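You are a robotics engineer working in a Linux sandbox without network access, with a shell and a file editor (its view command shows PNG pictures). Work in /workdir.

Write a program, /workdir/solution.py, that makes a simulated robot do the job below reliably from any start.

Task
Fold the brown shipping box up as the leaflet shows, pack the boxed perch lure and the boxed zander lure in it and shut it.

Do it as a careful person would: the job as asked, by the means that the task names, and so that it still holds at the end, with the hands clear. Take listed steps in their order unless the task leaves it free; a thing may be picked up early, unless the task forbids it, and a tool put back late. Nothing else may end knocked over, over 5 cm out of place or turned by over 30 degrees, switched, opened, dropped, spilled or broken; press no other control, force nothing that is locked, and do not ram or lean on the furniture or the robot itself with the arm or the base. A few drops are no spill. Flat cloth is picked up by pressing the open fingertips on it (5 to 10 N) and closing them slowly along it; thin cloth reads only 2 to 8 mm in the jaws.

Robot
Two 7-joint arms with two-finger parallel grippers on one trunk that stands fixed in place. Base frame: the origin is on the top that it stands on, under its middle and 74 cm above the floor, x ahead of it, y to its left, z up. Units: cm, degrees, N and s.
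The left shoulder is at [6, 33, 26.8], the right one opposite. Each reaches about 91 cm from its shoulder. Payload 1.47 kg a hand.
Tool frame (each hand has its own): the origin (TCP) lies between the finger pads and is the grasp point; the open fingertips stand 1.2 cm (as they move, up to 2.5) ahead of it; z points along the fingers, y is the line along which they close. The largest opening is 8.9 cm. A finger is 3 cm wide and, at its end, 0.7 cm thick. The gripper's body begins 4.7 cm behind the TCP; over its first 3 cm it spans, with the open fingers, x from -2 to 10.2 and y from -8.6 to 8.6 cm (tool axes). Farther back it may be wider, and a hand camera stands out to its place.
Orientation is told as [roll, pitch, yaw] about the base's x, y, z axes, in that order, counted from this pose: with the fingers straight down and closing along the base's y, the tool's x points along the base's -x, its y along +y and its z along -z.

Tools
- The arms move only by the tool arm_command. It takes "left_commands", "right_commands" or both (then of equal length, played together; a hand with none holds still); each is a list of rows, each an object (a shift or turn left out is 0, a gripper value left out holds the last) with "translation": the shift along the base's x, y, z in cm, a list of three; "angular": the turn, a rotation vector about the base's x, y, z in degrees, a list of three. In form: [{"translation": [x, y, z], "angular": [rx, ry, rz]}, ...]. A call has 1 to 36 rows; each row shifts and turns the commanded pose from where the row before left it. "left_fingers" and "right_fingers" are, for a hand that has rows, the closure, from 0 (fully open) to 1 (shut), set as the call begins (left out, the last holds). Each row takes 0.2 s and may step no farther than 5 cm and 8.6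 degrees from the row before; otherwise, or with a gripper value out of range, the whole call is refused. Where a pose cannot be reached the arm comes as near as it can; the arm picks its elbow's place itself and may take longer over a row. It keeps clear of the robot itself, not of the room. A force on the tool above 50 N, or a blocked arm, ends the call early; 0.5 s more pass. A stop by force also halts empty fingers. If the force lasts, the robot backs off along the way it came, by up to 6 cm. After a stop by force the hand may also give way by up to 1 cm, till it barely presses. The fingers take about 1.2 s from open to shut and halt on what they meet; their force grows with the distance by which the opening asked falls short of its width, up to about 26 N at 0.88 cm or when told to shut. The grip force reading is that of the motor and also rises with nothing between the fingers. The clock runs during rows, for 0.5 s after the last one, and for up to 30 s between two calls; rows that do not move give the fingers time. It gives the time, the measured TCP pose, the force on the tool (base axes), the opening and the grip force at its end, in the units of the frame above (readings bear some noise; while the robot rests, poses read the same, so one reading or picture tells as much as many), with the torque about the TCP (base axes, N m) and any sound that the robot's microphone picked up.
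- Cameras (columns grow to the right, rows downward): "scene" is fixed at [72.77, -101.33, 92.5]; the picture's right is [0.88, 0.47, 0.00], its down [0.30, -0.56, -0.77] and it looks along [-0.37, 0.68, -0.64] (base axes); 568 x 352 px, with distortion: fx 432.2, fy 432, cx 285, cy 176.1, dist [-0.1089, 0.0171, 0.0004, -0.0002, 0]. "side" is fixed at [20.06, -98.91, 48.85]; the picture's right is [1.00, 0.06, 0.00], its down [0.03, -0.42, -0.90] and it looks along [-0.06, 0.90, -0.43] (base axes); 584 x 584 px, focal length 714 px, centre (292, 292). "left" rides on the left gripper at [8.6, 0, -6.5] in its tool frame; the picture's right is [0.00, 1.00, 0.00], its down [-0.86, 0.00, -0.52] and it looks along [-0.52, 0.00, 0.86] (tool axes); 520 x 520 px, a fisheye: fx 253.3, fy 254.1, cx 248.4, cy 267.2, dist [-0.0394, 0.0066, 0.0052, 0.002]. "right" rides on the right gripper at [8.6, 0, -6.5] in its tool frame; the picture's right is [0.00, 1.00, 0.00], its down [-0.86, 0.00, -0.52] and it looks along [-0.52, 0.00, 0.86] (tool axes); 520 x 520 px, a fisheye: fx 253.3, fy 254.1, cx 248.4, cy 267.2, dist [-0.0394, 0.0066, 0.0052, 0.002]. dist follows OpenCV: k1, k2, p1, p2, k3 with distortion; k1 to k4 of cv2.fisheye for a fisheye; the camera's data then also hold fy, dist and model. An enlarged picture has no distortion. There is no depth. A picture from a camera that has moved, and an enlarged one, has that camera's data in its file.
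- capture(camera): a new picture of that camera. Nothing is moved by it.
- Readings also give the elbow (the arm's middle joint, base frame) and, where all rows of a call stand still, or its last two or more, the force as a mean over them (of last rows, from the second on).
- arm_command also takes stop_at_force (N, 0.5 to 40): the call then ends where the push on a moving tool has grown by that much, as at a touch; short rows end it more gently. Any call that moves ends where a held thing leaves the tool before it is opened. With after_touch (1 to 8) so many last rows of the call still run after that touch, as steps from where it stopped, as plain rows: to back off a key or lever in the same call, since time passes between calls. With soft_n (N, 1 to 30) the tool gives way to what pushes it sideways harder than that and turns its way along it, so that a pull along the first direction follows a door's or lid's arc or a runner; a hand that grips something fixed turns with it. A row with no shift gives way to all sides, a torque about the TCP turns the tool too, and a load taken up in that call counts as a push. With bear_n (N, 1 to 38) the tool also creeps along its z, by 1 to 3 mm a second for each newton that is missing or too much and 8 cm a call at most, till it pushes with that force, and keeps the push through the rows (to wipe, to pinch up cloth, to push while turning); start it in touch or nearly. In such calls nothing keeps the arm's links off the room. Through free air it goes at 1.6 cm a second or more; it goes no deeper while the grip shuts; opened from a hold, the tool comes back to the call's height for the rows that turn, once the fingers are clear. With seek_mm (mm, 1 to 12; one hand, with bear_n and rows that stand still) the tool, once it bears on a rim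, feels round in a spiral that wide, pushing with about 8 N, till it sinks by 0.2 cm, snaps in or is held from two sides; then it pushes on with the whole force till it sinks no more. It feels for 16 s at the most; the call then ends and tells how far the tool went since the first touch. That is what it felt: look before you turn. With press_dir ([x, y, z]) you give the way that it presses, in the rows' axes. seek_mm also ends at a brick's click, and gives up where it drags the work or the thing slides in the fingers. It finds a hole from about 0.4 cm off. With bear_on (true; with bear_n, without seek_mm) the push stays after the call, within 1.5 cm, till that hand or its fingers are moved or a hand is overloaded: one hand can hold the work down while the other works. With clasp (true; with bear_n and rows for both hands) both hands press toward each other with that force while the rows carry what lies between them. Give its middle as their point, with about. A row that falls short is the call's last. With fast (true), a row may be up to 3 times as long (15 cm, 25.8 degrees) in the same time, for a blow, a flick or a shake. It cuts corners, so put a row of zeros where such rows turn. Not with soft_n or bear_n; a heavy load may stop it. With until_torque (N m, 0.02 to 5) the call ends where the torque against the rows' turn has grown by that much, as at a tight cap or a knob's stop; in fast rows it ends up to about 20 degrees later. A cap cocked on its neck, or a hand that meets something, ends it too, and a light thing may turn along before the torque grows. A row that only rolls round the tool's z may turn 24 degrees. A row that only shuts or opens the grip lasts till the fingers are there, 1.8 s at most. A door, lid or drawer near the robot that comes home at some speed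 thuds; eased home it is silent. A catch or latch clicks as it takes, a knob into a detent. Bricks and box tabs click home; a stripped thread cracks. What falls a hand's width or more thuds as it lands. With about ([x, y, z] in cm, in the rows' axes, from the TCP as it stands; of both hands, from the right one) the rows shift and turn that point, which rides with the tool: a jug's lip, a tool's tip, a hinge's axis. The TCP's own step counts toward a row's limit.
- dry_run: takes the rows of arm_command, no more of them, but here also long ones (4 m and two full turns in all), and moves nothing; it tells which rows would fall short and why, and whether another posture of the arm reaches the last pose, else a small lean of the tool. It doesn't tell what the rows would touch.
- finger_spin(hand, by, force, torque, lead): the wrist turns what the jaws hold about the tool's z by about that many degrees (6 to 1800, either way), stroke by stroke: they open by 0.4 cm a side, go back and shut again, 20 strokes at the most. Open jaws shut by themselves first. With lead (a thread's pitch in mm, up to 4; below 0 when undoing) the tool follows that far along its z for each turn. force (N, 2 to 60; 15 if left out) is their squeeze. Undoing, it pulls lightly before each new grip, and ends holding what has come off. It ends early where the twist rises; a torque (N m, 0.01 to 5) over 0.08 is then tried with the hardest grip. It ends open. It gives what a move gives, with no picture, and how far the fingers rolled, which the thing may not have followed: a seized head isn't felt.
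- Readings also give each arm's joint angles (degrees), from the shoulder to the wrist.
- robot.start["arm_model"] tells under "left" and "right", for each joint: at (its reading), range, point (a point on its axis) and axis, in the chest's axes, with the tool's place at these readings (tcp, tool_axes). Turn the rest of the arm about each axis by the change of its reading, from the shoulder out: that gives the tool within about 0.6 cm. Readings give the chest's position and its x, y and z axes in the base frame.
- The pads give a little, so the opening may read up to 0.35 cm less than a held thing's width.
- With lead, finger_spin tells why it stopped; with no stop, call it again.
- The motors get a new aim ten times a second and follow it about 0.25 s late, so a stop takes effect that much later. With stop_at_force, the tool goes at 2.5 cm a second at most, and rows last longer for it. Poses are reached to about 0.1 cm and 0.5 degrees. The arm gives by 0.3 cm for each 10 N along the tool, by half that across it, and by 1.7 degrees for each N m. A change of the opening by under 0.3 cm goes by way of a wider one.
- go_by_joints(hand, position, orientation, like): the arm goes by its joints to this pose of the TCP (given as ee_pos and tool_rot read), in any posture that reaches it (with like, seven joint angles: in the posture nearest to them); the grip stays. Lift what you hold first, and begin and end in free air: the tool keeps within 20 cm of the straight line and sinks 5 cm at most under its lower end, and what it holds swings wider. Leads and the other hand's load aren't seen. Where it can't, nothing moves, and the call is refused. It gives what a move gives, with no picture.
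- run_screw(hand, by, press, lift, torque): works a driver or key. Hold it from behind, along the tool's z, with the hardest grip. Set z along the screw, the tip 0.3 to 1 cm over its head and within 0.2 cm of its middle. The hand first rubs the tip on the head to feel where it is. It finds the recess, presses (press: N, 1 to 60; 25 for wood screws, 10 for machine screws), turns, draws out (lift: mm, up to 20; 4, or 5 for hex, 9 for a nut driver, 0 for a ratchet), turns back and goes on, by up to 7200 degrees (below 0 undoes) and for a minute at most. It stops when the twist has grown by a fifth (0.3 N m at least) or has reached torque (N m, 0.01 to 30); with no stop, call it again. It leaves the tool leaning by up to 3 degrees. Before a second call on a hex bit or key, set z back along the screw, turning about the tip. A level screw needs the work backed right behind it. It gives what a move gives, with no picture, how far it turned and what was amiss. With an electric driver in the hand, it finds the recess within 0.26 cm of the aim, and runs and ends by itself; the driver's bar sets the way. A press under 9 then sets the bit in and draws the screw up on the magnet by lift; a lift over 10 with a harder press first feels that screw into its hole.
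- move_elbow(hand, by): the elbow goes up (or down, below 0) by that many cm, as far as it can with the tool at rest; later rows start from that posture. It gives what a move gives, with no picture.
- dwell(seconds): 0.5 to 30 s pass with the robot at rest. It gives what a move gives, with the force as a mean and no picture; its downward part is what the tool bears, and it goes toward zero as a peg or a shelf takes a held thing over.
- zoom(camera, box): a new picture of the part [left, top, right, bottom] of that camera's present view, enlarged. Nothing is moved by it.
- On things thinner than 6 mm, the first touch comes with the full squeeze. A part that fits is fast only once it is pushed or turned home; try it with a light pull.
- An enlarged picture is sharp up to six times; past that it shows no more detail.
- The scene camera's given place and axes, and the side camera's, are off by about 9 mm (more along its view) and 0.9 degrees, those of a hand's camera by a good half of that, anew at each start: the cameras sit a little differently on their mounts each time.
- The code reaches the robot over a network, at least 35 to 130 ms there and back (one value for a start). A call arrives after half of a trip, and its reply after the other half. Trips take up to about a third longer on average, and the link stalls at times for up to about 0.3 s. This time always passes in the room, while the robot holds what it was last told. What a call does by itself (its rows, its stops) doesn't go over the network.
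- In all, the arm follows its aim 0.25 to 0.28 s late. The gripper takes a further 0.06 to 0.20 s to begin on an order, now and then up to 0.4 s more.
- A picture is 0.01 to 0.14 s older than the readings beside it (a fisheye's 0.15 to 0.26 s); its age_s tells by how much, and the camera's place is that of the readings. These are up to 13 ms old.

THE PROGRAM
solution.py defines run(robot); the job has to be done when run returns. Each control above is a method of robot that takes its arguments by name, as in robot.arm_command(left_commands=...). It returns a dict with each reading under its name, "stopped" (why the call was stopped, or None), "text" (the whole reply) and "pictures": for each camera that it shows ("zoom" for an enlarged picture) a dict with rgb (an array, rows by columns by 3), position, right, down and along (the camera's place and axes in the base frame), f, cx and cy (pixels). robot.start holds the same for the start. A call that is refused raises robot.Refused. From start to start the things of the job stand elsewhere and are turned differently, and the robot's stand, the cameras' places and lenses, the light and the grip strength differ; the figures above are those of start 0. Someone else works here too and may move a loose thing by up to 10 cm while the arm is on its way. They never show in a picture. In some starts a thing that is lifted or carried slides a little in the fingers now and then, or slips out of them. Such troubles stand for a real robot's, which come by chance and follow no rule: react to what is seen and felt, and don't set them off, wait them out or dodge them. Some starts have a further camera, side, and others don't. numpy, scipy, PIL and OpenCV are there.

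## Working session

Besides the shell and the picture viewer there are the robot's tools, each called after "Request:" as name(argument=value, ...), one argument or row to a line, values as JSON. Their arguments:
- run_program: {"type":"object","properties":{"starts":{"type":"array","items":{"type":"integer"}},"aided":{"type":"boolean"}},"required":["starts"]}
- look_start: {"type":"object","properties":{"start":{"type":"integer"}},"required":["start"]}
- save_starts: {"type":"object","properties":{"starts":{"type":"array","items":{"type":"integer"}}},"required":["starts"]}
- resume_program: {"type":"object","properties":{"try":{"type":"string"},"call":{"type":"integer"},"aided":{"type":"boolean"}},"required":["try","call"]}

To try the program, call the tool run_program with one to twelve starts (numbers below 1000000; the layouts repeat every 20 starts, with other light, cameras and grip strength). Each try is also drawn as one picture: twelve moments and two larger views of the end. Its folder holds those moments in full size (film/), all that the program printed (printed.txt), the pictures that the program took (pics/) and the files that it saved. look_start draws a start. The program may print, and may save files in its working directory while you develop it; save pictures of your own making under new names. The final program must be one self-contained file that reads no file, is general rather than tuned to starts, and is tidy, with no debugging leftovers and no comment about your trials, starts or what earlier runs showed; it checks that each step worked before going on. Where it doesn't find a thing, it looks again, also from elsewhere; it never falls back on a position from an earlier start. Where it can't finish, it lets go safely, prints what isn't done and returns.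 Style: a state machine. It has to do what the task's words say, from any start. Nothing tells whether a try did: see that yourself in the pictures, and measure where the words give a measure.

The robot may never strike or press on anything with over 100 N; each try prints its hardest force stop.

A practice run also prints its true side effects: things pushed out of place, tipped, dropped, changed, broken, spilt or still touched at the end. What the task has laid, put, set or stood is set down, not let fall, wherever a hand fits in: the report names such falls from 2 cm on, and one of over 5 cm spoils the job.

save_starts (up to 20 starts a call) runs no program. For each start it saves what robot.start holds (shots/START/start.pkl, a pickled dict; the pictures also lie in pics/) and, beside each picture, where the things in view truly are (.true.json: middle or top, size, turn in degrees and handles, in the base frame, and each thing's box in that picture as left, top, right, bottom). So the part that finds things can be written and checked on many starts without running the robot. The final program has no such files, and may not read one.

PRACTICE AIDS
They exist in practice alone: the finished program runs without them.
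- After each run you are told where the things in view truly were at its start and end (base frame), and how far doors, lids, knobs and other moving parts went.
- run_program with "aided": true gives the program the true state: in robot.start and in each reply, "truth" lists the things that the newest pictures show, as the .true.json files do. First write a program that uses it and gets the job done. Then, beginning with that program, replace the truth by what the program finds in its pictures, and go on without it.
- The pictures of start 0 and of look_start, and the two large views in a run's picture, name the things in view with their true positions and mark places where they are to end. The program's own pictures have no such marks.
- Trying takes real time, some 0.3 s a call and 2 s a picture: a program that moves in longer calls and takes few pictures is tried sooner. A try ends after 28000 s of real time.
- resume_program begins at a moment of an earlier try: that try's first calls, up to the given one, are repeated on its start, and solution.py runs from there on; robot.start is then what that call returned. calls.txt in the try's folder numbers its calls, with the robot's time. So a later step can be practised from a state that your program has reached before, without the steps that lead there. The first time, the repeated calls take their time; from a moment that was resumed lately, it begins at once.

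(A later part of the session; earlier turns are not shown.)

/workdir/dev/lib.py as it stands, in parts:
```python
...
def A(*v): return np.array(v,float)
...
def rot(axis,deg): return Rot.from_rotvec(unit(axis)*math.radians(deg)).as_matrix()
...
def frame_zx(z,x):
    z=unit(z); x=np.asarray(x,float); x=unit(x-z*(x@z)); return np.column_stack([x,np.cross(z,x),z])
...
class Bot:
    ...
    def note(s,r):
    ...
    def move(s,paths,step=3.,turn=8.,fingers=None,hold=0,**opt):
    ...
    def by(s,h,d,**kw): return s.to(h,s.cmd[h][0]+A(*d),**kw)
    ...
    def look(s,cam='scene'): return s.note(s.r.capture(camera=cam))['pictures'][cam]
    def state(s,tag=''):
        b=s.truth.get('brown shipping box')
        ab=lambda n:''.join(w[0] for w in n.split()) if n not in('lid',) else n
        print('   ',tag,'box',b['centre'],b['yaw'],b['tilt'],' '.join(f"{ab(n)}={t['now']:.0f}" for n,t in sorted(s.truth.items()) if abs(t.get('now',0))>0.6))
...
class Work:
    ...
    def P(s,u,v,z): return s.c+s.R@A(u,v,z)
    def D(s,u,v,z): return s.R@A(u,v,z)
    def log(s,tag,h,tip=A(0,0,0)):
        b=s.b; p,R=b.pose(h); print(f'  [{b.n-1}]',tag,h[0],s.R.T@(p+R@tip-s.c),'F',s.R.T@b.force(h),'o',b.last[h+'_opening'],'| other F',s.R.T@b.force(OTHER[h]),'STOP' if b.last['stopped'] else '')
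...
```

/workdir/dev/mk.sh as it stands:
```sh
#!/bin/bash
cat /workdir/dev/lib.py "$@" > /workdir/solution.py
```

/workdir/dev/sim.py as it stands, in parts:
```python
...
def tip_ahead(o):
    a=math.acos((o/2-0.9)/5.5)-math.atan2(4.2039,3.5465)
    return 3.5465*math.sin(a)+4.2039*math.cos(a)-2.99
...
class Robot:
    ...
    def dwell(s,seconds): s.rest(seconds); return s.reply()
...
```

```bash
cd /workdir; cat dev/lib.py; cat dev/f6.py; cat dev/e23.py
```

```text
import numpy as np, cv2, math, time
from scipy.spatial.transform import Rotation as Rot
np.set_printoptions(precision=2, suppress=True, linewidth=160)
R0=np.diag([-1.,1.,-1.])
def A(*v): return np.array(v,float)
def unit(v): v=np.asarray(v,float); return v/np.linalg.norm(v)
def rot(axis,deg): return Rot.from_rotvec(unit(axis)*math.radians(deg)).as_matrix()
def from_rpy(r): return Rot.from_euler('xyz',r,degrees=True).as_matrix()@R0
def to_rpy(R): return Rot.from_matrix(R@R0).as_euler('xyz',degrees=True)
def rotvec(R): return np.degrees(Rot.from_matrix(R).as_rotvec())
def frame_zx(z,x):
    z=unit(z); x=np.asarray(x,float); x=unit(x-z*(x@z)); return np.column_stack([x,np.cross(z,x),z])
X,Y,Z=np.eye(3)
MODEL={'left': {'at': [70.09, 63.26, -118.8, 103.32, 55.51, 108.36, 133.96], 'range': [[-175.0, 175.0], [-116.0, 118.0], [-175.0, 175.0], [-3.0, 181.0], [-175.0, 175.0], [-95.0, 178.0], [-175.0, 175.0]], 'point': [[6.0, 33.0, 0.0], [6.0, 33.0, 0.0], [14.91, 8.4, 13.19], [18.85, 11.03, 15.45], [45.08, 28.97, 30.4], [45.08, 28.97, 30.4], [50.36, 34.43, 20.7]], 'axis': [[0.0, 0.0, -1.0], [0.9402, 0.3405, 0.0], [-0.3041, 0.8397, -0.4499], [-0.5873, 0.2066, 0.7826], [-0.6598, -0.6822, -0.315], [-0.7189, 0.6951, 0.0005], [0.0004, -0.0003, 1.0]], 'slides': [False, False, False, False, False, False, False], 'tcp':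 [50.35, 34.44, 5.72], 'tool_axes': [[-1.0, 0.0013, 0.0004], [0.0013, 1.0, 0.0003], [-0.0004, 0.0003, -1.0]]}, 'right': {'at': [44.16, -14.93, -6.41, 121.33, -1.73, 73.5, -141.53], 'range': [[-175.0, 175.0], [-116.0, 118.0], [-175.0, 175.0], [-3.0, 181.0], [-175.0, 175.0], [-95.0, 178.0], [-175.0, 175.0]], 'point': [[6.0, -33.0, 0.0], [6.0, -33.0, 0.0], [0.59, -38.26, 28.31], [4.61, -35.17, 29.66], [32.2, -13.56, 27.37], [32.2, -13.56, 27.37], [38.15, -8.83, 17.67]], 'axis': [[0.0, 0.0, 1.0], [-0.6966, 0.7174, 0.0], [-0.1848, -0.1794, 0.9663], [-0.6149, 0.7881, 0.0287], [0.7509, 0.5963, -0.2838], [-0.6219, 0.7831, -0.0001], [0.0002, 0.0, -1.0]], 'slides': [False, False, False, False, False, False, False], 'tcp': [38.15, -8.83, 2.69], 'tool_axes': [[-1.0, 0.0003, -0.0002], [0.0003, 1.0, 0.0], [0.0002, 0.0, -1.0]]}}
def skew(a): return np.array([[0,-a[2],a[1]],[a[2],0,-a[0]],[-a[1],a[0],0]])
class Chain:
    def __init__(s,m,chest):
        s.at=A(*m['at']); s.lo,s.hi=np.array(m['range']).T
        s.pt=np.array(m['point'])+chest; s.ax=np.array([unit(a) for a in m['axis']])
        s.tcp=A(*m['tcp'])+chest; s.R=Rot.from_matrix(np.array(m['tool_axes']).T).as_matrix()
        s.K=[skew(a) for a in s.ax]; s.K2=[k@k for k in s.K]
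    def fk(s,q):
        q=np.atleast_2d(q); n=len(q); d=np.radians(q-s.at); R=np.tile(np.eye(3),(n,1,1)); t=np.zeros((n,3))
        pts=np.zeros((n,7,3)); axs=np.zeros((n,7,3))
        for j in range(7):
            pts[:,j]=R@s.pt[j]+t; axs[:,j]=R@s.ax[j]
            R=R@(np.eye(3)+np.sin(d[:,j])[:,None,None]*s.K[j]+(1-np.cos(d[:,j]))[:,None,None]*s.K2[j])
            t=pts[:,j]-R@s.pt[j]
        return R@s.tcp+t,R@s.R,pts,axs
    def ik(s,p,R,q,it=40):
        q=np.array(np.atleast_2d(q),float)
        for i in range(it):
            P,Q,pts,axs=s.fk(q)
            e=np.c_[p-P,20*Rot.from_matrix(R@Q.transpose(0,2,1)).as_rotvec()]
            J=np.concatenate([np.cross(axs,P[:,None]-pts),20*axs],2).transpose(0,2,1)
            Ji=J.transpose(0,2,1)@np.linalg.inv(J@J.transpose(0,2,1)+1.0*np.eye(6))
            dq=(Ji@e[...,None])[...,0]
            if i<it-6:
                g=np.zeros_like(q); g[:,2]=-0.3*np.radians(q[:,2]); g[:,4]=-0.1*np.radians(q[:,4])
                g+=0.01*(np.maximum(s.lo+15-q,0)-np.maximum(q-s.hi+15,0))
                dq+=g-(Ji@(J@g[...,None]))[...,0]
            dq=np.degrees(dq); dq*=np.minimum(1,25/(np.abs(dq).max(1,keepdims=True)+1e-9))
            q=np.clip(q+dq,s.lo+1,s.hi-1)
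        return q,np.linalg.norm(e,axis=1)
    def best(s,p,R):
        sg=s.ax[0][2]; d=p-s.pt[0]; a=sg*math.degrees(math.atan2(d[1],d[0]))
        q,e=s.ik(p,R,[[a,-10,0,115,0,75,k] for k in(-130,-45,45,130)])
        c=e*100+np.abs(q[:,2])*.1+np.abs(q[:,4])*.1+np.abs(q[:,6])*.05
        i=np.argmin(c); return q[i],e[i]
class Bot:
    def __init__(s,robot):
        s.r=robot; s.last=robot.start; s.cmd={}; s.truth={}; s.n=0
        s.note(robot.start)
        for h in('left','right'): s.sync(h)
        m=robot.start.get('arm_model') or MODEL
        s.kin={h:Chain(m[h],A(0,0,26.8)) for h in m}
    def note(s,r):
        if 'left_ee_pos' in r: s.last=r
        s.n+=1
        for l in r['text'].split('\n'):
            if l and not l.startswith(('left_','right_','chest','clock','taken','stops so far')) and not l.startswith('stopped in') and 'allow a turn' not in l and 'out of reach' not in l: print('  TEXT',s.n-1,l)
        t=r.get('truth')
        if t:
            if isinstance(t,dict): t=t.get('things',t)
            for x in t: s.truth[x['name'].replace('brown shipping box ','')]=x
        return r
    def pose(s,h): return A(*s.last[h+'_ee_pos']),from_rpy(s.last[h+'_tool_rot'])
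    def force(s,h): return A(*s.last[h+'_force'])
    def sync(s,h): s.cmd[h]=s.pose(h)
    def goto(s,h,p,R,like=None):
        if like is None:
            like,e=s.kin[h].best(p,R)
            if e>0.3: print('  IK poor',h,e,like)
        kw={} if like is None else {'like':[float(x) for x in like]}
        r=s.note(s.r.go_by_joints(hand=h,position=[float(x) for x in p],orientation=[float(x) for x in to_rpy(R)],**kw))
        s.cmd[h]=(A(*p),R)
        if r['stopped']: print('goto stopped',r['stopped']); s.sync(h)
        return r
    def move(s,paths,step=3.,turn=8.,fingers=None,hold=0,**opt):
        hs=list(paths); n=max(len(paths[h]) for h in hs)
        P={h:[s.cmd[h]]+list(paths[h]) for h in hs}
        for h in hs: P[h]+= [P[h][-1]]*(n+1-len(P[h]))
        rows={h:[] for h in hs}
        for i in range(n):
            d={h:(P[h][i+1][0]-P[h][i][0],rotvec(P[h][i+1][1]@P[h][i][1].T)) for h in hs}
            k=max(1,*[math.ceil(max(np.linalg.norm(t)/step,np.linalg.norm(a)/turn)-1e-6) for t,a in d.values()])
            for h in hs: rows[h]+=[{'translation':(d[h][0]/k).tolist(),'angular':(d[h][1]/k).tolist()}]*k
        for h in hs: rows[h]+=[{'translation':[0,0,0]}]*hold
        N=len(rows[hs[0]])
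        for i in range(0,N,36):
            kw={h+'_commands':rows[h][i:i+36] for h in hs}
            if fingers and i==0: kw.update({h+'_fingers':float(v) for h,v in fingers.items()})
            r=s.note(s.r.arm_command(**kw,**opt))
            short=[l for l in r['text'].split('\n') if 'out of reach' in l]
            if short: print('  SHORT',short)
            if r['stopped'] or short:
                for h in hs: s.sync(h)
                return r
        for h in hs: s.cmd[h]=P[h][-1]
        if 'bear_n' in opt or 'soft_n' in opt:
            for h in hs: s.sync(h)
        return r
    def to(s,h,p,R=None,**kw): return s.move({h:[(A(*p),s.cmd[h][1] if R is None else R)]},**kw)
    def by(s,h,d,**kw): return s.to(h,s.cmd[h][0]+A(*d),**kw)
    def grip(s,h,v,hold=0): return s.move({h:[s.cmd[h]]},fingers={h:v},hold=hold)
    def show(s,tag,hs=('left','right')):
        l=s.last; o=f"[{s.n-1} {l['clock']:.0f}s] {tag}:"
        for h in hs: o+=f" {h[0]} p{A(*l[h+'_ee_pos'])} e{s.pose(h)[0]-s.cmd[h][0]} F{A(*l[h+'_force'])} o{l[h+'_opening']}"
        if l['stopped']: o+=' STOP '+str(l['stopped']).split(': ')[-1][:40]
        for k in l:
            if 'sound' in k or 'hear' in k: o+=f' {k}={l[k]}'
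        print(o)
    def look(s,cam='scene'): return s.note(s.r.capture(camera=cam))['pictures'][cam]
    def state(s,tag=''):
        b=s.truth.get('brown shipping box')
        ab=lambda n:''.join(w[0] for w in n.split()) if n not in('lid',) else n
        print('   ',tag,'box',b['centre'],b['yaw'],b['tilt'],' '.join(f"{ab(n)}={t['now']:.0f}" for n,t in sorted(s.truth.items()) if abs(t.get('now',0))>0.6))
    def box(s):
        b=s.truth['brown shipping box']; return A(b['centre'][0],b['centre'][1],0),rot(Z,b['yaw'])

    def fix(s,h,p,R=None,**kw):
        """go and correct the error that is left"""
        r=s.to(h,p,R,**kw); e=A(*p)-s.pose(h)[0]
        return r
def tip_ahead(o):
    a=math.acos((o/2-0.9)/5.5)-math.atan2(4.2039,3.5465)
    return 3.5465*math.sin(a)+4.2039*math.cos(a)-2.99
def cs(a): return math.cos(math.radians(a)),math.sin(math.radians(a))
OTHER={'left':'right','right':'left'}
class Work:
    def __init__(s,b): s.b=b; s.upd()
    def upd(s,tag=''):
        b=s.b; b.look(); b.state(tag); s.c,s.R=b.box(); s.U,s.V=s.R[:,0],s.R[:,1]
    def P(s,u,v,z): return s.c+s.R@A(u,v,z)
    def D(s,u,v,z): return s.R@A(u,v,z)
    def log(s,tag,h,tip=A(0,0,0)):
        b=s.b; p,R=b.pose(h); print(f'  [{b.n-1}]',tag,h[0],s.R.T@(p+R@tip-s.c),'F',s.R.T@b.force(h),'o',b.last[h+'_opening'],'| other F',s.R.T@b.force(OTHER[h]),'STOP' if b.last['stopped'] else '')
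    def hold(s,h,u,v,R,n=18,top=13):
        b=s.b; tip=A(0,0,2.42); p=s.P(u,v,0.3)-R@tip
        b.goto(h,p+top*Z,R); b.move({h:[(p+0.6*Z,R)]},fingers={h:1})
        b.move({h:[b.cmd[h]]},hold=8,bear_n=n,bear_on=True,press_dir=[0,0,-1]); s.log('hold',h,tip)
    def rise(s,h,z=14):
        b=s.b; b.sync(h); p,R=b.cmd[h]; b.to(h,A(p[0],p[1],z))
def back6(w,h):
    b=w.b; O=w.V; H=w.P(0,6.65,0); L=18.55
    R=frame_zx(-Z,O); tip=A(0,0,2.42)-1.55*R.T@O
    def at(r,z,lean=0):
        Q=rot(np.cross(Z,O),lean)@R
        return H+O*r+Z*z-Q@tip,Q
    cur=lambda:((b.cmd[h][0]+R@tip-H)@O,(b.cmd[h][0]+R@tip)[2])
    def st(t): w.log(t,h,tip); b.look(); b.state()
    b.goto(h,*at(L+1.5,10)); b.move({h:[at(L+0.8,0.6)]},fingers={h:1},hold=2)
    b.move({h:[at(L+0.8,-0.3)]},step=0.1,stop_at_force=2); w.log('down',h,tip)
    b.move({h:[at(L-0.4,cur()[1])]},step=0.1,stop_at_force=2); w.log('edge',h,tip)
    r,z0=cur(); arc=lambda a:at(r*cs(a)[0],z0+r*cs(a)[1])
    b.move({h:[arc(0)]*3+[arc(a) for a in np.r_[1:16:1.]]},bear_n=4,press_dir=list(-O)); st('a15')
    p=b.cmd[h][0]-arc(15)[0]
    b.move({h:[(arc(a)[0]+p,R) for a in np.r_[16:33:1.]]},bear_n=3,press_dir=list(-O)); st('a32')
    r,z=cur(); r=math.hypot(r,z); print('r',r)
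    def on(a,lean,d): return at(r*cs(a)[0]-d*cs(lean)[1],r*cs(a)[1]-d*cs(lean)[0],lean)
    b.move({h:[on(35,8,0.2),on(38,16,0.6),on(42,24,1.0),on(47,30,1.5),on(55,35,2)]},turn=3,step=1,hold=2); st('a55')
    b.move({h:[on(a,90-a+min(a-55,15),2) for a in np.r_[60:96:5.]]},step=1,hold=2); st('a95')
    b.note(b.r.dwell(seconds=4)); st('dw')
    b.move({h:[on(a,min(105-a,50),2) for a in np.r_[85:44:-10.]]+[at(22,14,30),at(22,24,0)]},step=2,hold=2); st('rel')
def shut6(w,h,g,s=5,lean=10):
    b=w.b; O=w.V
    Rg=rot(w.U,lean)@frame_zx(-Z,-w.V); tg=A(-1.55,0,2.42); pg=w.P(0,-5.7,6.4+1.1*math.tan(math.radians(lean)))-Rg@tg
    b.goto(g,pg+8*Z,Rg); b.move({g:[(pg+0.6*Z,Rg)]},fingers={g:1},hold=4)
    b.move({g:[b.cmd[g]]},hold=8,bear_n=22,bear_on=True,press_dir=[0,0,-1]); w.log('hold',g,tg)
    R=frame_zx(-Z,O); tip=A(-1.55,0,2.42)
    def st(t): w.log(t,h,tip); b.look(); b.state()
    def at(bw,lid,lean,s=s,gap=0.15):
        t=bw+lid; Q=rot(np.cross(Z,O),lean)@R
        return w.P(0,6.65+6.1*cs(bw)[0]+s*cs(t)[0]+gap*cs(t)[1],0.15+6.1*cs(bw)[1]+s*cs(t)[1]-gap*cs(t)[0])-Q@tip,Q
    p,Q=at(28,0,42,14); b.goto(h,p+10*Z+3*O,Q); b.move({h:[at(28,0,42,14),at(30,0,42,10.5)]},step=2,hold=1,fingers={h:1}); st('behind')
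    b.move({h:[at(45,0,42,10.5),at(55,0,42,9.5),at(65,0,42,7),at(75,1,38,5),at(83,2,33),at(90,3,28)]},step=0.8,hold=2); st('bw90')
    for lo,hi in((3,23),(23,33),(33,43),(43,53),(53,60),(60,68),(68,78)):
        q=b.move({h:[at(90,a,28-a*0.2) for a in np.linspace(lo,hi,5)[1:]]},step=0.3,hold=2,stop_at_force=15); st(f'l{hi}')
        if q['stopped'] or np.linalg.norm(b.force(h))>14: return
    b.sync(g); b.move({g:[(b.cmd[g][0]+w.D(0,-1,1),Rg),(b.cmd[g][0]+w.D(0,-2,8),Rg)]},step=1); st('away')
    for a in(85,90,93):
        q=b.move({h:[at(90,a,12)]},step=0.2,hold=4,stop_at_force=15); st(f'l{a}'); print('heard',q.get('heard'))
    b.note(b.r.dwell(seconds=4)); b.by(h,8*Z,step=1); st('free'); b.note(b.r.dwell(seconds=5)); st('end')
def back7(w,h,sg,lean=42,top=88):
    b=w.b; H=w.P(0,6.65,0.15); p=w.P(sg*8.97,18.9,3.9); R=rot(w.U,-lean)@frame_zx(-Z,-w.V)
    at=lambda a,d=0:(H+rot(w.U,a)@(p-d*R[:,2]-H),rot(w.U,a)@R)
    def st(t): w.log(t,h); b.look(); b.state()
    b.goto(h,*at(0,11)); b.move({h:[at(0,6)]},fingers={h:1-2.6/8.9},hold=3); b.move({h:[at(0)]},step=1.5)
    b.move({h:[at(0)]},fingers={h:1},hold=3); st('pinch')
    for lo,hi in((0,25),(25,55),(55,top)):
        b.move({h:[at(a) for a in np.linspace(lo,hi,8)[1:]]},hold=2); st(f'a{hi}')
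    b.note(b.r.dwell(seconds=4))
    b.move({h:[at(a) for a in np.linspace(top,52,8)[1:]]}); b.move({h:[at(52)]},fingers={h:1-2.6/8.9},hold=3); st('open')
    b.move({h:[at(52,12)]}); st('rel')
def shut7(w,h,g,s=5,lean=35,ug=5,u1=2,u2=-4,rest=70):
    b=w.b; O=w.V
    Rg=rot(w.U,lean)@frame_zx(-Z,-w.V); tg=A(-0.55,0,2.42); pg=w.P(ug,-6.8,6.4)-Rg@tg
    b.goto(g,pg+8*Z,Rg); b.move({g:[(pg+0.6*Z,Rg)]},fingers={g:1},hold=4)
    b.move({g:[b.cmd[g]]},hold=8,bear_n=20,bear_on=True,press_dir=[0,0,-1]); w.log('hold',g,tg)
    R=frame_zx(-Z,O); tip=A(-1.55,0,2.42); rear=A(1.55,0,2.42)
    def st(t,tp=tip): w.log(t,h,tp); b.look(); b.state()
    def at(bw,lid,lean,s=s,u=u1,gap=0.15):
        t=bw+lid; Q=rot(np.cross(Z,O),lean)@R
        return w.P(u,6.65+6.1*cs(bw)[0]+s*cs(t)[0]+gap*cs(t)[1],0.15+6.1*cs(bw)[1]+s*cs(t)[1]-gap*cs(t)[0])-Q@tip,Q
    def fl(lid,f,t,gap=0.15):
        a=90+lid; c=a+f
        return w.P(u2,6.65+12.25*cs(a)[0]+t*cs(c)[0]+gap*cs(c)[1],6.25+12.25*cs(a)[1]+t*cs(c)[1]-gap*cs(c)[0])-R@rear,R
    p,Q=at(28,0,42,14); b.goto(h,p+10*Z+3*O,Q); b.move({h:[at(28,0,42,14),at(30,0,42,10.5)]},step=2,hold=1,fingers={h:1})
    b.move({h:[at(45,0,42,10.5),at(55,0,42,9.5),at(65,0,42,7),at(75,1,38,5),at(83,2,33),at(90,3,28)]},step=0.8,hold=2); st('bw90')
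    b.move({h:[at(90,a,28-a*0.25) for a in np.linspace(3,50,12)[1:]]},step=0.3,hold=8); st('l50')
    b.move({h:[at(90,50,8,8.5,(u1+u2)/2),at(90,50,0,12.25,u2)]},step=0.8,hold=2); st('apex')
    b.move({h:[fl(50,rest,0),fl(51,rest+3,3.3)]},step=0.6,hold=2); st('roof',rear)
    for seq in(((51,85),(52,95)),((52,105),(53,113)),((58,113),(64,112)),((69,108),(72,104))):
        q=b.move({h:[fl(a,f,3.3) for a,f in seq]},step=0.3,hold=2); st(f'f{seq[-1]}',rear)
        if np.linalg.norm(b.force(h))>14: return
    b.move({h:[(b.cmd[h][0]+w.D(0,-1,0.3),R),(b.cmd[h][0]+w.D(0,-1,7),R)]},step=1); st('off')
    b.move({h:[(w.P(u2,-3,12)-R@tip,R)]},step=1.5); b.move({h:[(w.P(u2,-3,6.2)-R@tip,R)]},step=0.4,stop_at_force=6); st('press')
    b.note(b.r.dwell(seconds=4)); b.by(h,8*Z,step=0.5); st('free'); b.sync(g); b.by(g,w.D(0,-2,6)); b.note(b.r.dwell(seconds=20)); st('end')
def shut8(w,h,g,u=0,rest=77,s=3.8):
    b=w.b; O=w.V; R=frame_zx(-Z,O); tip=A(-1.55,0,2.42); og=3.0; tg=A(-1.55,0,tip_ahead(og))
    def st(t): w.log(t,h,tip); w.log(t,g,tg); b.look(); b.state()
    def G(v,z,lean):
        Q=rot(w.U,lean)@frame_zx(-Z,-w.V); return w.P(u,v,z)-Q@tg,Q
    def at(bw,lid,lean,s=s,gap=0.15):
        t=bw+lid; Q=rot(np.cross(Z,O),lean)@R
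        return w.P(u,6.65+6.1*cs(bw)[0]+s*cs(t)[0]+gap*cs(t)[1],0.15+6.1*cs(bw)[1]+s*cs(t)[1]-gap*cs(t)[0])-Q@tip,Q
    def fl(lid,f,t,lean=5,gap=0.15):
        a=90+lid; c=a+f
        return G(6.65+12.25*cs(a)[0]+t*cs(c)[0]+gap*cs(c)[1],6.25+12.25*cs(a)[1]+t*cs(c)[1]-gap*cs(c)[0],lean)
    b.goto(g,*G(-8.5,12,25)); b.move({g:[G(-7.5,4.8,25),G(-6.85,4.8,25)]},fingers={g:1-og/8.9},step=1)
    p,Q=at(28,0,42,14); b.goto(h,p+10*Z+3*O,Q); b.move({h:[at(28,0,42,14),at(30,0,42,10.5)]},step=2,hold=1,fingers={h:1})
    b.move({h:[at(45,0,42,10.5),at(55,0,42,9.5),at(65,0,42,7),at(75,1,38,4.5),at(83,2,33),at(90,3,28)]},step=0.8,hold=2); st('bw90')
    ln=lambda a:max(0,28-a*0.4)
    b.move({h:[at(90,a,ln(a)) for a in np.linspace(3,24,8)[1:]]},step=0.3,hold=2); st('l24')
    b.move({h:[at(90,a,ln(a)) for a in np.linspace(24,60,10)[1:]]},step=0.3,hold=8); st('l60')
    b.move({g:[G(-10,5.5,22),G(-10,11,12),fl(60,rest-15,4.2,gap=1.2),fl(60,rest,4.2)]},step=1.5,turn=5,hold=2); st('on')
    for seq in(((60,88,4.1),(60,98,3.9),(60,110,3.7)),((63,110,3.5),(66,109,3.3)),((70,106,3.0),(73,103,2.7))):
        b.move({h:[at(90,a,ln(a)) for a,f,t in seq],g:[fl(*x) for x in seq]},step=0.3,hold=2); st(f'{seq[-1]}')
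        if max(np.linalg.norm(b.force(k)) for k in(h,g))>18: return
    b.move({h:[at(90,77,0)]},step=0.2); st('l77')
    Rg=b.cmd[g][1]; b.move({g:[(b.cmd[g][0]+w.D(0,-1.5,0.3),Rg),(b.cmd[g][0]+w.D(0,-3,7),Rg)]},step=1); st('away')
    b.move({h:[at(90,77,0,8)]},step=0.6); st('s8')
    b.move({h:[at(90,92,0,8)]},step=0.3,stop_at_force=6); st('press')
    b.note(b.r.dwell(seconds=4)); b.by(h,8*Z,step=0.5); st('free'); b.note(b.r.dwell(seconds=25)); st('end')
def run(robot):
    b=Bot(robot); w=Work(b); shut8(w,'left','right')
```

Request:
resume_program(
  try="037_start15",
  call=313,
  aided=true,
)

```text
start 15: the program ran to its end; ended at 630 s after 32 calls; force stops 0; side effects: lure box flap is still touched; picture: runs/039_start15/film.png
truly, at the start (base frame, cm): brown shipping box middle [33.1, 11.2, 0.2], turned 95.0 degrees; boxed perch lure middle [35.6, 51.5, 1.9], turned 107.0 degrees; brown shipping box inside top [33.0, 11.2, 0.3], turned 95.0 degrees; boxed zander lure middle [27.4, 48.9, 1.9], turned 107.0 degrees; brown shipping box left front ear middle [43.4, -0.4, 0.2], turned to -0.0 degrees (shut 90.0, open 0.0); order board middle [28.2, 49.1, 0.6], turned 107.0 degrees; brown shipping box wall top middle [46.2, 12.3, 0.2], turned to -0.0 degrees (shut 90.0, open 0.0); brown shipping box front wall middle [42.8, 12.0, 0.2], turned to -0.0 degrees (shut 90.0, open 0.0); brown shipping box inner wall middle [49.5, 12.6, 0.2], turned to -0.0 degrees (shut 90.0, open 0.0); brown shipping box left side middle [34.2, -1.2, 0.2], turned to -0.0 degrees (shut 90.0, open 0.0); brown shipping box right front ear middle [41.3, 24.4, 0.2], turned to -0.0 degrees (shut 90.0, open 0.0); boxed roach lure middle [19.2, 46.3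, 1.9], turned 107.0 degrees; brown shipping box right side middle [32.1, 23.6, 0.2], turned to -0.0 degrees (shut 90.0, open 0.0); brown shipping box left back ear middle [25.0, -2.0, 0.2], turned to 0.0 degrees (shut 90.0, open 0.0); brown shipping box back wall middle [23.4, 10.3, 0.2], turned to -0.0 degrees (shut 90.0, open 0.0); brown shipping box right back ear middle [22.8, 22.8, 0.2], turned to 0.0 degrees (shut 90.0, open 0.0)
truly, at the end (base frame, cm): brown shipping box middle [35.1, -1.6, 0.2], turned -26.0 degrees; boxed perch lure middle [35.6, 51.5, 1.9], turned 107.0 degrees; brown shipping box inside top [35.2, -1.4, 0.3], turned -26.0 degrees; boxed zander lure middle [27.4, 48.9, 1.9], turned 107.0 degrees; brown shipping box lid flap middle [33.2, -5.4, 13.2], turned to 63.4 degrees (shut 90.0, open 0.0); brown shipping box lid middle [36.3, 0.9, 10.2], turned to 56.8 degrees (shut 90.0, open 0.0); brown shipping box wall top middle [32.3, -7.2, 6.3], turned to 85.1 degrees (shut 90.0, open 0.0); brown shipping box right lid wing middle [43.5, -4.5, 8.8], turned to 92.4 degrees (shut 90.0, open 0.0); brown shipping box left lid wing middle [27.6, 3.4, 8.7], turned to 90.9 degrees (shut 90.0, open 0.0); brown shipping box inner wall middle [32.4, -6.9, 3.3], turned to 94.2 degrees (shut 90.0, open 0.0); brown shipping box front wall middle [32.1, -7.5, 3.2], turned to 89.6 degrees (shut 90.0, open 0.0); brown shipping box back wall middle [38.2, 4.8, 3.2], turned to 82.5 degrees (shut 90.0, open 0.0); brown shipping box right back ear middle [43.7, 1.3, 3.2], turned to 89.1 degrees (shut 90.0, open 0.0); brown shipping box left back ear middle [32.1, 7.0, 3.2], turned to 89.1 degrees (shut 90.0, open 0.0); brown shipping box right side middle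 [43.5, -5.7, 3.2], turned to 89.7 degrees (shut 90.0, open 0.0); brown shipping box left side middle [26.7, 2.6, 3.2], turned to 89.7 degrees (shut 90.0, open 0.0)
truly, parts that move: brown shipping box left front ear turns from 90 (shut) to 0 (open) degrees: -0 at the start, -0 to -0 on the way, -0 at the end; brown shipping box wall top turns from 90 (shut) to 0 (open) degrees: -0 at the start, -0 to 85.4 on the way, 85.1 at the end; brown shipping box front wall turns from 90 (shut) to 0 (open) degrees: -0 at the start, -0 to 90.4 on the way, 89.6 at the end; brown shipping box inner wall turns from 90 (shut) to 0 (open) degrees: -0 at the start, -0 to 95.1 on the way, 94.2 at the end; brown shipping box left side turns from 90 (shut) to 0 (open) degrees: -0 at the start, -0 to 89.8 on the way, 89.7 at the end; brown shipping box right front ear turns from 90 (shut) to 0 (open) degrees: -0 at the start, -0 to -0 on the way, -0 at the end; brown shipping box right side turns from 90 (shut) to 0 (open) degrees: -0 at the start, -0 to 89.8 on the way, 89.7 at the end; brown shipping box left back ear turns from 90 (shut) to 0 (open) degrees: 0 at the start, 0 to 90.1 on the way, 89.1 at the end
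 box [37.8, 3.6, 0.2] -26.0 0 bw=90 fw=90 iw=94 lbe=90 llw=91 ls=90 lid=53 lf=114 rbe=90 rlw=92 rs=90 wt=85
  [16] (66, 109, 3.3) l [0.02 3.3  8.16] F [0.55 1.38 3.4 ] o 0.0 | other F [ 0.21 -1.12  0.2 ] 
  [16] (66, 109, 3.3) r [-0.03 -5.07  7.97] F [ 0.21 -1.12  0.2 ] o 3.03 | other F [0.55 1.38 3.4 ] 
     box [37.8, 3.6, 0.2] -26.0 0 bw=90 fw=90 iw=94 lbe=90 llw=91 ls=90 lid=58 lf=114 rbe=90 rlw=92 rs=90 wt=85
  [18] (73, 103, 2.7) l [0.04 3.14 7.8 ] F [0.56 2.05 5.4 ] o 0.0 | other F [-0.37 -1.29  0.  ] 
  [18] (73, 103, 2.7) r [-0.06 -5.43  7.15] F [-0.37 -1.29  0.  ] o 3.03 | other F [0.56 2.05 5.4 ] 
     box [37.8, 3.6, 0.2] -26.0 0 bw=90 fw=90 iw=94 lbe=90 llw=91 ls=90 lid=64 lf=110 rbe=90 rlw=92 rs=90 wt=85
  [20] l77 l [0.04 3.05 7.63] F [-1.37  1.44  6.7 ] o 0.0 | other F [ 0.04 -0.98 -1.3 ] 
  [20] l77 r [-0.06 -5.45  7.14] F [ 0.04 -0.98 -1.3 ] o 3.03 | other F [-1.37  1.44  6.7 ] 
     box [37.8, 3.6, 0.2] -26.0 0 bw=90 fw=90 iw=94 lbe=90 llw=91 ls=90 lid=68 lf=110 rbe=90 rlw=92 rs=90 wt=85
  [22] away l [0.05 3.01 7.5 ] F [0.14 0.62 4.  ] o 0.0 | other F [-0.93  0.55  0.1 ] 
  [22] away r [-0.03 -8.43 14.27] F [-0.93  0.55  0.1 ] o 3.03 | other F [0.14 0.62 4.  ] 
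     box [37.8, 3.6, 0.2] -26.0 0 bw=90 fw=90 iw=94 lbe=90 llw=91 ls=90 lid=70 lf=102 rbe=90 rlw=92 rs=90 wt=85
  [24] s8 l [-0.03 -1.17  8.21] F [-0.36 -0.18  1.  ] o 0.0 | other F [ 0.62 -0.59 -0.5 ] 
  [24] s8 r [-0.02 -8.4  14.26] F [ 0.62 -0.59 -0.5 ] o 3.03 | other F [-0.36 -0.18  1.  ] 
     box [35.7, -0.5, 0.2] -26.0 0 bw=90 fw=90 iw=94 lbe=90 llw=91 ls=90 lid=57 lf=78 rbe=90 rlw=92 rs=90 wt=85
  [26] press l [ 0.03 -1.39  7.1 ] F [0.14 0.62 2.  ] o 0.0 | other F [-0.18 -0.31  0.1 ] STOP
  [26] press r [-0.02 -8.4  14.26] F [-0.18 -0.31  0.1 ] o 3.03 | other F [0.14 0.62 2.  ] STOP
     box [35.7, -0.5, 0.2] -26.0 0 bw=90 fw=90 iw=94 lbe=90 llw=91 ls=90 lid=77 lf=61 rbe=90 rlw=92 rs=90 wt=85
  [29] free l [ 0.04 -1.17 15.07] F [ 0.53 -0.18  0.6 ] o 0.0 | other F [0.41 0.31 1.1 ] 
  [29] free r [-0.02 -8.4  14.27] F [0.41 0.31 1.1 ] o 3.03 | other F [ 0.53 -0.18  0.6 ] 
     box [35.1, -1.6, 0.2] -26.0 0 bw=82 fw=90 iw=94 lbe=89 llw=91 ls=90 lid=57 lf=63 rbe=89 rlw=92 rs=90 wt=85
  [31] end l [ 0.01 -1.18 15.03] F [-0.4   0.36 -0.2 ] o 0.0 | other F [ 0.84 -0.81 -0.1 ] 
  [31] end r [-0.02 -8.4  14.28] F [ 0.84 -0.81 -0.1 ] o 3.03 | other F [-0.4   0.36 -0.2 ] 
     box [35.1, -1.6, 0.2] -26.0 0 bw=82 fw=90 iw=94 lbe=89 llw=91 ls=90 lid=57 lf=63 rbe=89 rlw=92 rs=90 wt=85
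```

```bash
cd /workdir; cat runs/039_start15/printed.txt | cut -c1-170 | head -30; ls runs/039_start15/pics | head -40
```

```text
     box [38.0, 4.0, 0.2] -26.0 0 bw=38 fw=90 iw=94 lbe=86 llw=91 ls=90 lid=-1 lf=77 rbe=88 rlw=92 rs=90 wt=85
  [6] bw90 l [-0.03  6.66 10.08] F [-0.21  1.12  0.6 ] o 0.0 | other F [-0.59 -0.84 -0.6 ] 
  [6] bw90 r [-0.03 -6.95  4.84] F [-0.59 -0.84 -0.6 ] o 3.03 | other F [-0.21  1.12  0.6 ] 
     box [37.9, 3.9, 0.2] -26.0 0 bw=89 fw=90 iw=94 lbe=90 llw=91 ls=90 lid=3 lf=77 rbe=90 rlw=92 rs=90 wt=85
  [8] l24 l [0.09 5.38 9.98] F [-0.85  4.48  1.6 ] o 0.0 | other F [ 1.08 -3.36  1.3 ] 
  [8] l24 r [-0.01 -7.01  4.85] F [ 1.08 -3.36  1.3 ] o 3.03 | other F [-0.85  4.48  1.6 ] 
     box [37.9, 3.7, 0.2] -26.0 0 bw=90 fw=90 iw=94 lbe=90 llw=91 ls=90 lid=15 lf=77 rbe=90 rlw=92 rs=90 wt=85
  [10] l60 l [0.12 3.43 8.45] F [-0.3  1.3  2.5] o 0.0 | other F [ 0.86 -3.14  0.2 ] 
  [10] l60 r [-0.01 -7.01  4.84] F [ 0.86 -3.14  0.2 ] o 3.03 | other F [-0.3  1.3  2.5] 
     box [37.9, 3.7, 0.2] -26.0 0 bw=90 fw=90 iw=94 lbe=90 llw=91 ls=90 lid=54 lf=77 rbe=90 rlw=92 rs=90 wt=85
  [12] on l [0.05 3.38 8.37] F [ 1.25 -0.06  2.8 ] o 0.0 | other F [ 0.13 -0.05 -1.2 ] 
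  [12] on r [ 0.01 -7.04  9.31] F [ 0.13 -0.05 -1.2 ] o 3.03 | other F [ 1.25 -0.06  2.8 ] 
     box [37.8, 3.6, 0.2] -26.0 0 bw=90 fw=90 iw=94 lbe=90 llw=91 ls=90 lid=55 lf=88 rbe=90 rlw=92 rs=90 wt=85
  [14] (60, 110, 3.7) l [0.05 3.45 8.43] F [-0.65  2.02  3.2 ] o 0.0 | other F [ 0.17 -0.81 -1.1 ] 
  [14] (60, 110, 3.7) r [ 0.01 -4.8   8.82] F [ 0.17 -0.81 -1.1 ] o 3.03 | other F [-0.65  2.02  3.2 ] 
     box [37.8, 3.6, 0.2] -26.0 0 bw=90 fw=90 iw=94 lbe=90 llw=91 ls=90 lid=53 lf=114 rbe=90 rlw=92 rs=90 wt=85
  [16] (66, 109, 3.3) l [0.02 3.3  8.16] F [0.55 1.38 3.4 ] o 0.0 | other F [ 0.21 -1.12  0.2 ] 
  [16] (66, 109, 3.3) r [-0.03 -5.07  7.97] F [ 0.21 -1.12  0.2 ] o 3.03 | other F [0.55 1.38 3.4 ] 
     box [37.8, 3.6, 0.2] -26.0 0 bw=90 fw=90 iw=94 lbe=90 llw=91 ls=90 lid=58 lf=114 rbe=90 rlw=92 rs=90 wt=85
  [18] (73, 103, 2.7) l [0.04 3.14 7.8 ] F [0.56 2.05 5.4 ] o 0.0 | other F [-0.37 -1.29  0.  ] 
  [18] (73, 103, 2.7) r [-0.06 -5.43  7.15] F [-0.37 -1.29  0.  ] o 3.03 | other F [0.56 2.05 5.4 ] 
     box [37.8, 3.6, 0.2] -26.0 0 bw=90 fw=90 iw=94 lbe=90 llw=91 ls=90 lid=64 lf=110 rbe=90 rlw=92 rs=90 wt=85
  [20] l77 l [0.04 3.05 7.63] F [-1.37  1.44  6.7 ] o 0.0 | other F [ 0.04 -0.98 -1.3 ] 
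  [20] l77 r [-0.06 -5.45  7.14] F [ 0.04 -0.98 -1.3 ] o 3.03 | other F [-1.37  1.44  6.7 ] 
     box [37.8, 3.6, 0.2] -26.0 0 bw=90 fw=90 iw=94 lbe=90 llw=91 ls=90 lid=68 lf=110 rbe=90 rlw=92 rs=90 wt=85
  [22] away l [0.05 3.01 7.5 ] F [0.14 0.62 4.  ] o 0.0 | other F [-0.93  0.55  0.1 ] 
  [22] away r [-0.03 -8.43 14.27] F [-0.93  0.55  0.1 ] o 3.03 | other F [0.14 0.62 4.  ] 
     box [37.8, 3.6, 0.2] -26.0 0 bw=90 fw=90 iw=94 lbe=90 llw=91 ls=90 lid=70 lf=102 rbe=90 rlw=92 rs=90 wt=85
  [24] s8 l [-0.03 -1.17  8.21] F [-0.36 -0.18  1.  ] o 0.0 | other F [ 0.62 -0.59 -0.5 ] 
  [24] s8 r [-0.02 -8.4  14.26] F [ 0.62 -0.59 -0.5 ] o 3.03 | other F [-0.36 -0.18  1.  ] 
372_scene.json
372_scene.png
373_scene.json
373_scene.png
379_scene.json
379_scene.png
381_scene.json
381_scene.png
383_scene.json
383_scene.png
385_scene.json
385_scene.png
387_scene.json
387_scene.png
389_scene.json
389_scene.png
391_scene.json
391_scene.png
393_scene.json
393_scene.png
395_scene.json
395_scene.png
397_scene.json
397_scene.png
399_scene.json
399_scene.png
402_scene.json
402_scene.png
404_scene.json
404_scene.png
```

View /workdir/runs/039_start15/film.png

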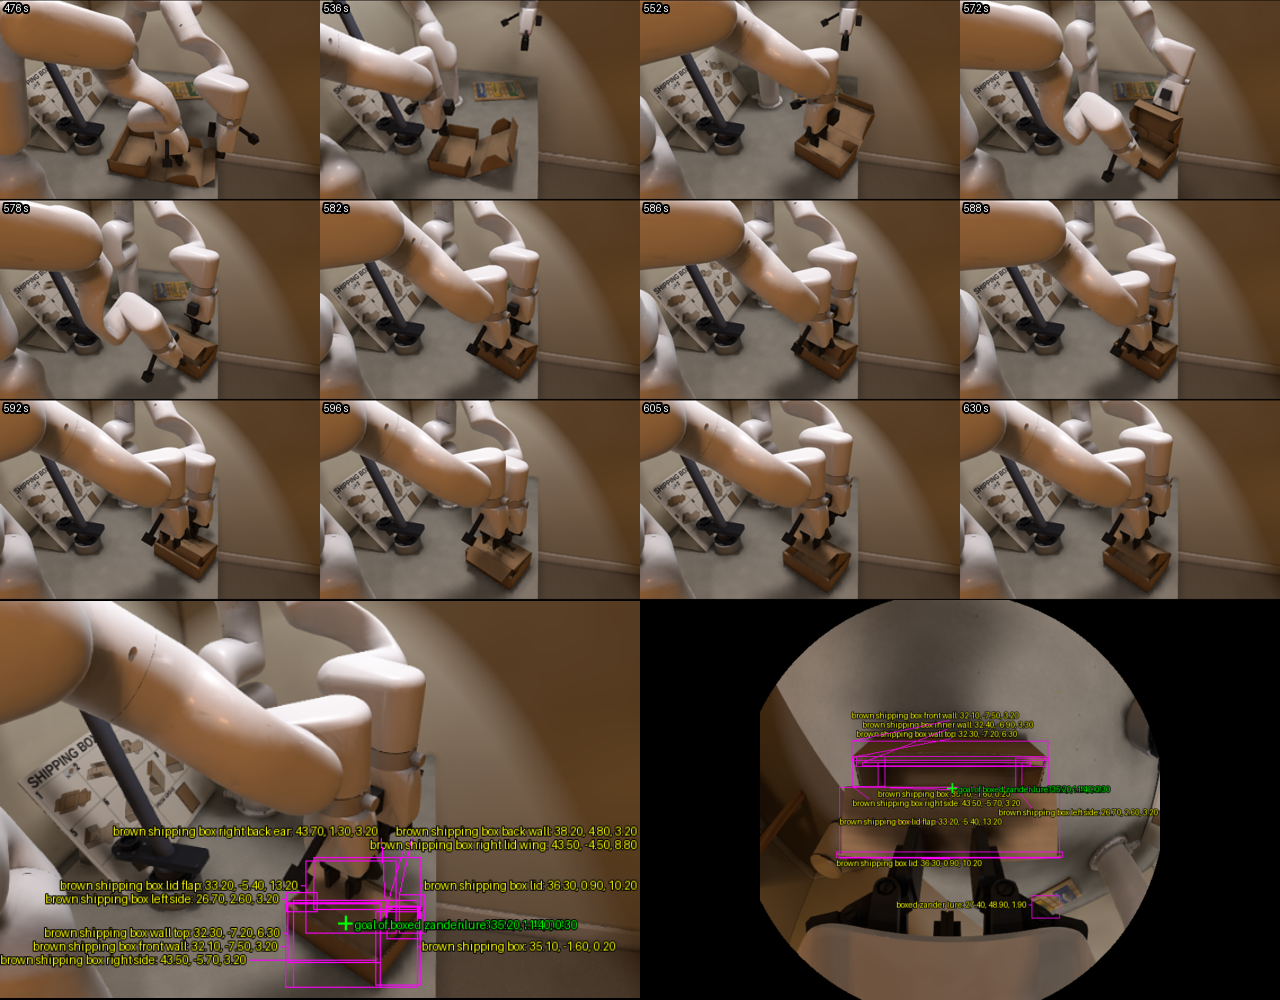

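```bash
cd /workdir; cat > dev/e24.py <<'E'
def run(robot):
    b=Bot(robot); w=Work(b); h,g='left','right'
    tip=A(-1.55,0,2.42); tg=A(-1.55,0,tip_ahead(3))
    def st(t): w.log(t,h,tip); w.log(t,g,tg); b.look(); b.state()
    Rg=rot(w.U,8)@frame_zx(-Z,-w.V)
    G=lambda v,z:(w.P(0,v,z)-Rg@tg,Rg)
    b.move({g:[G(-6.6,7.6),G(-6.6,12.5),G(-4.4,12.5)]},step=1); st('over')
    b.move({g:[G(-4.4,9)]},step=0.4,hold=2); st('down9')
    b.by(h,w.D(0,2,6),step=1)
    for z in(8,7,6.5,6.2):
        q=b.move({g:[G(-4.4,z)]},step=0.3,hold=2); st(f'z{z}'); print(q.get('heard'))
    b.note(b.r.dwell(seconds=5)); b.by(g,1*Z,step=0.2); st('up1'); b.by(g,9*Z,step=0.5); st('free'); b.note(b.r.dwell(seconds=25)); st('end')
E
dev/mk.sh dev/e24.py
```

```text
(no output)
```

Request:
resume_program(
  try="039_start15",
  call=333,
  aided=true,
)

```text
start 15: the program ran to its end; ended at 641 s after 21 calls; force stops 0; side effects: none; picture: runs/040_start15/film.png
truly, at the start (base frame, cm): brown shipping box middle [33.1, 11.2, 0.2], turned 95.0 degrees; boxed perch lure middle [35.6, 51.5, 1.9], turned 107.0 degrees; brown shipping box inside top [33.0, 11.2, 0.3], turned 95.0 degrees; boxed zander lure middle [27.4, 48.9, 1.9], turned 107.0 degrees; brown shipping box left front ear middle [43.4, -0.4, 0.2], turned to -0.0 degrees (shut 90.0, open 0.0); order board middle [28.2, 49.1, 0.6], turned 107.0 degrees; brown shipping box wall top middle [46.2, 12.3, 0.2], turned to -0.0 degrees (shut 90.0, open 0.0); brown shipping box front wall middle [42.8, 12.0, 0.2], turned to -0.0 degrees (shut 90.0, open 0.0); brown shipping box inner wall middle [49.5, 12.6, 0.2], turned to -0.0 degrees (shut 90.0, open 0.0); brown shipping box left side middle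 [34.2, -1.2, 0.2], turned to -0.0 degrees (shut 90.0, open 0.0); brown shipping box right front ear middle [41.3, 24.4, 0.2], turned to -0.0 degrees (shut 90.0, open 0.0); boxed roach lure middle [19.2, 46.3, 1.9], turned 107.0 degrees; brown shipping box right side middle [32.1, 23.6, 0.2], turned to -0.0 degrees (shut 90.0, open 0.0); brown shipping box left back ear middle [25.0, -2.0, 0.2], turned to 0.0 degrees (shut 90.0, open 0.0); brown shipping box back wall middle [23.4, 10.3, 0.2], turned to -0.0 degrees (shut 90.0, open 0.0); brown shipping box right back ear middle [22.8, 22.8, 0.2], turned to 0.0 degrees (shut 90.0, open 0.0)
truly, at the end (base frame, cm): brown shipping box middle [38.0, 3.8, 0.2], turned -26.0 degrees; boxed perch lure middle [35.6, 51.5, 1.9], turned 107.0 degrees; brown shipping box inside top [38.1, 4.0, 0.3], turned -26.0 degrees; boxed zander lure middle [27.4, 48.9, 1.9], turned 107.0 degrees; brown shipping box lid middle [38.3, 4.5, 6.3], turned to 91.3 degrees (shut 90.0, open 0.0); brown shipping box wall top middle [35.2, -1.9, 6.3], turned to 85.2 degrees (shut 90.0, open 0.0); brown shipping box back wall middle [41.0, 9.9, 3.2], turned to 87.9 degrees (shut 90.0, open 0.0); brown shipping box left back ear middle [35.0, 12.4, 3.2], turned to 89.5 degrees (shut 90.0, open 0.0); brown shipping box right back ear middle [46.6, 6.7, 3.2], turned to 89.5 degrees (shut 90.0, open 0.0); brown shipping box lid flap middle [35.6, -1.1, 3.8], turned to 88.5 degrees (shut 90.0, open 0.0); brown shipping box inner wall middle [35.4, -1.5, 3.3], turned to 94.1 degrees (shut 90.0, open 0.0); brown shipping box front wall middle [35.0, -2.2, 3.2], turned to 89.6 degrees (shut 90.0, open 0.0); brown shipping box left lid wing middle [30.2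, 8.1, 4.1], turned to 90.9 degrees (shut 90.0, open 0.0); brown shipping box right lid wing middle [46.1, 0.3, 4.1], turned to 92.2 degrees (shut 90.0, open 0.0); brown shipping box left side middle [29.5, 8.0, 3.2], turned to 89.7 degrees (shut 90.0, open 0.0); brown shipping box right side middle [46.4, -0.3, 3.2], turned to 89.7 degrees (shut 90.0, open 0.0)
truly, parts that move: brown shipping box left front ear turns from 90 (shut) to 0 (open) degrees: -0 at the start, -0 to -0 on the way, -0 at the end; brown shipping box wall top turns from 90 (shut) to 0 (open) degrees: -0 at the start, -0 to 85.2 on the way, 85.2 at the end; brown shipping box front wall turns from 90 (shut) to 0 (open) degrees: -0 at the start, -0 to 90.4 on the way, 89.6 at the end; brown shipping box inner wall turns from 90 (shut) to 0 (open) degrees: -0 at the start, -0 to 94.2 on the way, 94.1 at the end; brown shipping box left side turns from 90 (shut) to 0 (open) degrees: -0 at the start, -0 to 89.7 on the way, 89.7 at the end; brown shipping box right front ear turns from 90 (shut) to 0 (open) degrees: -0 at the start, -0 to -0 on the way, -0 at the end; brown shipping box right side turns from 90 (shut) to 0 (open) degrees: -0 at the start, -0 to 89.7 on the way, 89.7 at the end; brown shipping box left back ear turns from 90 (shut) to 0 (open) degrees: 0 at the start, 0 to 90.1 on the way, 89.5 at the end
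56 4.8 ] 
     box [37.8, 3.6, 0.2] -26.0 0 bw=90 fw=90 iw=94 lbe=90 llw=91 ls=90 lid=70 lf=102 rbe=90 rlw=92 rs=90 wt=85
  [4] down9 l [-0.04  3.44  7.31] F [-0.04  0.31 -0.8 ] o 0.01 | other F [-0.09 -0.04  0.1 ] 
  [4] down9 r [ 0.08 -4.38  9.03] F [-0.09 -0.04  0.1 ] o 3.05 | other F [-0.04  0.31 -0.8 ] 
     box [37.8, 3.6, 0.2] -26.0 0 bw=88 fw=90 iw=94 lbe=90 llw=91 ls=90 lid=80 lf=96 rbe=90 rlw=92 rs=90 wt=85
  [7] z8 l [ 0.04  5.49 13.27] F [ 0.62 -0.36  1.  ] o 0.01 | other F [-1.16  0.1   0.  ] 
  [7] z8 r [-0.04 -4.36  8.01] F [-1.16  0.1   0.  ] o 3.05 | other F [ 0.62 -0.36  1.  ] 
     box [37.8, 3.7, 0.2] -26.0 0 bw=88 fw=90 iw=94 lbe=90 llw=91 ls=90 lid=86 lf=93 rbe=90 rlw=92 rs=90 wt=85
None
  [9] z7 l [ 0.04  5.49 13.27] F [0.27 0.13 0.5 ] o 0.01 | other F [-0.49 -0.13  0.  ] 
  [9] z7 r [ 0.04 -4.38  7.02] F [-0.49 -0.13  0.  ] o 3.05 | other F [0.27 0.13 0.5 ] 
     box [37.9, 3.8, 0.2] -26.0 0 bw=88 fw=90 iw=94 lbe=90 llw=91 ls=90 lid=90 lf=90 rbe=90 rlw=92 rs=90 wt=85
None
  [11] z6.5 l [ 0.04  5.49 13.27] F [-0.27 -0.36 -0.9 ] o 0.01 | other F [-0.01 -1.12  4.7 ] 
  [11] z6.5 r [ 0.09 -4.22  6.72] F [-0.01 -1.12  4.7 ] o 3.05 | other F [-0.27 -0.36 -0.9 ] 
     box [38.0, 3.8, 0.2] -26.0 0 bw=88 fw=90 iw=94 lbe=90 llw=91 ls=90 lid=91 lf=88 rbe=90 rlw=92 rs=90 wt=85
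None
  [13] z6.2 l [ 0.03  5.49 13.28] F [0.63 0.08 0.3 ] o 0.01 | other F [-0.82 -1.96  9.7 ] 
  [13] z6.2 r [ 0.1  -4.19  6.72] F [-0.82 -1.96  9.7 ] o 3.07 | other F [0.63 0.08 0.3 ] 
     box [38.0, 3.8, 0.2] -26.0 0 bw=88 fw=90 iw=94 lbe=90 llw=91 ls=90 lid=91 lf=88 rbe=90 rlw=92 rs=90 wt=85
None
  [16] up1 l [ 0.04  5.49 13.27] F [0.27 0.13 0.1 ] o 0.01 | other F [ 0.27 -0.09 -0.4 ] 
  [16] up1 r [ 0.06 -4.48  7.19] F [ 0.27 -0.09 -0.4 ] o 3.03 | other F [0.27 0.13 0.1 ] 
     box [38.0, 3.8, 0.2] -26.0 0 bw=88 fw=90 iw=94 lbe=90 llw=91 ls=90 lid=91 lf=88 rbe=90 rlw=92 rs=90 wt=85
  [18] free l [ 0.04  5.49 13.27] F [-0.45 -0.22  0.1 ] o 0.01 | other F [-0.18 -0.09  0.4 ] 
  [18] free r [-0.   -4.32 16.29] F [-0.18 -0.09  0.4 ] o 3.03 | other F [-0.45 -0.22  0.1 ] 
     box [38.0, 3.8, 0.2] -26.0 0 bw=88 fw=90 iw=94 lbe=90 llw=91 ls=90 lid=91 lf=88 rbe=90 rlw=92 rs=90 wt=85
  [20] end l [ 0.04  5.49 13.27] F [-0.5  -0.35  0.  ] o 0.01 | other F [-0.67  0.01  0.6 ] 
  [20] end r [-0.01 -4.32 16.27] F [-0.67  0.01  0.6 ] o 3.03 | other F [-0.5  -0.35  0.  ] 
     box [38.0, 3.8, 0.2] -26.0 0 bw=88 fw=90 iw=94 lbe=90 llw=91 ls=90 lid=91 lf=88 rbe=90 rlw=92 rs=90 wt=85
```

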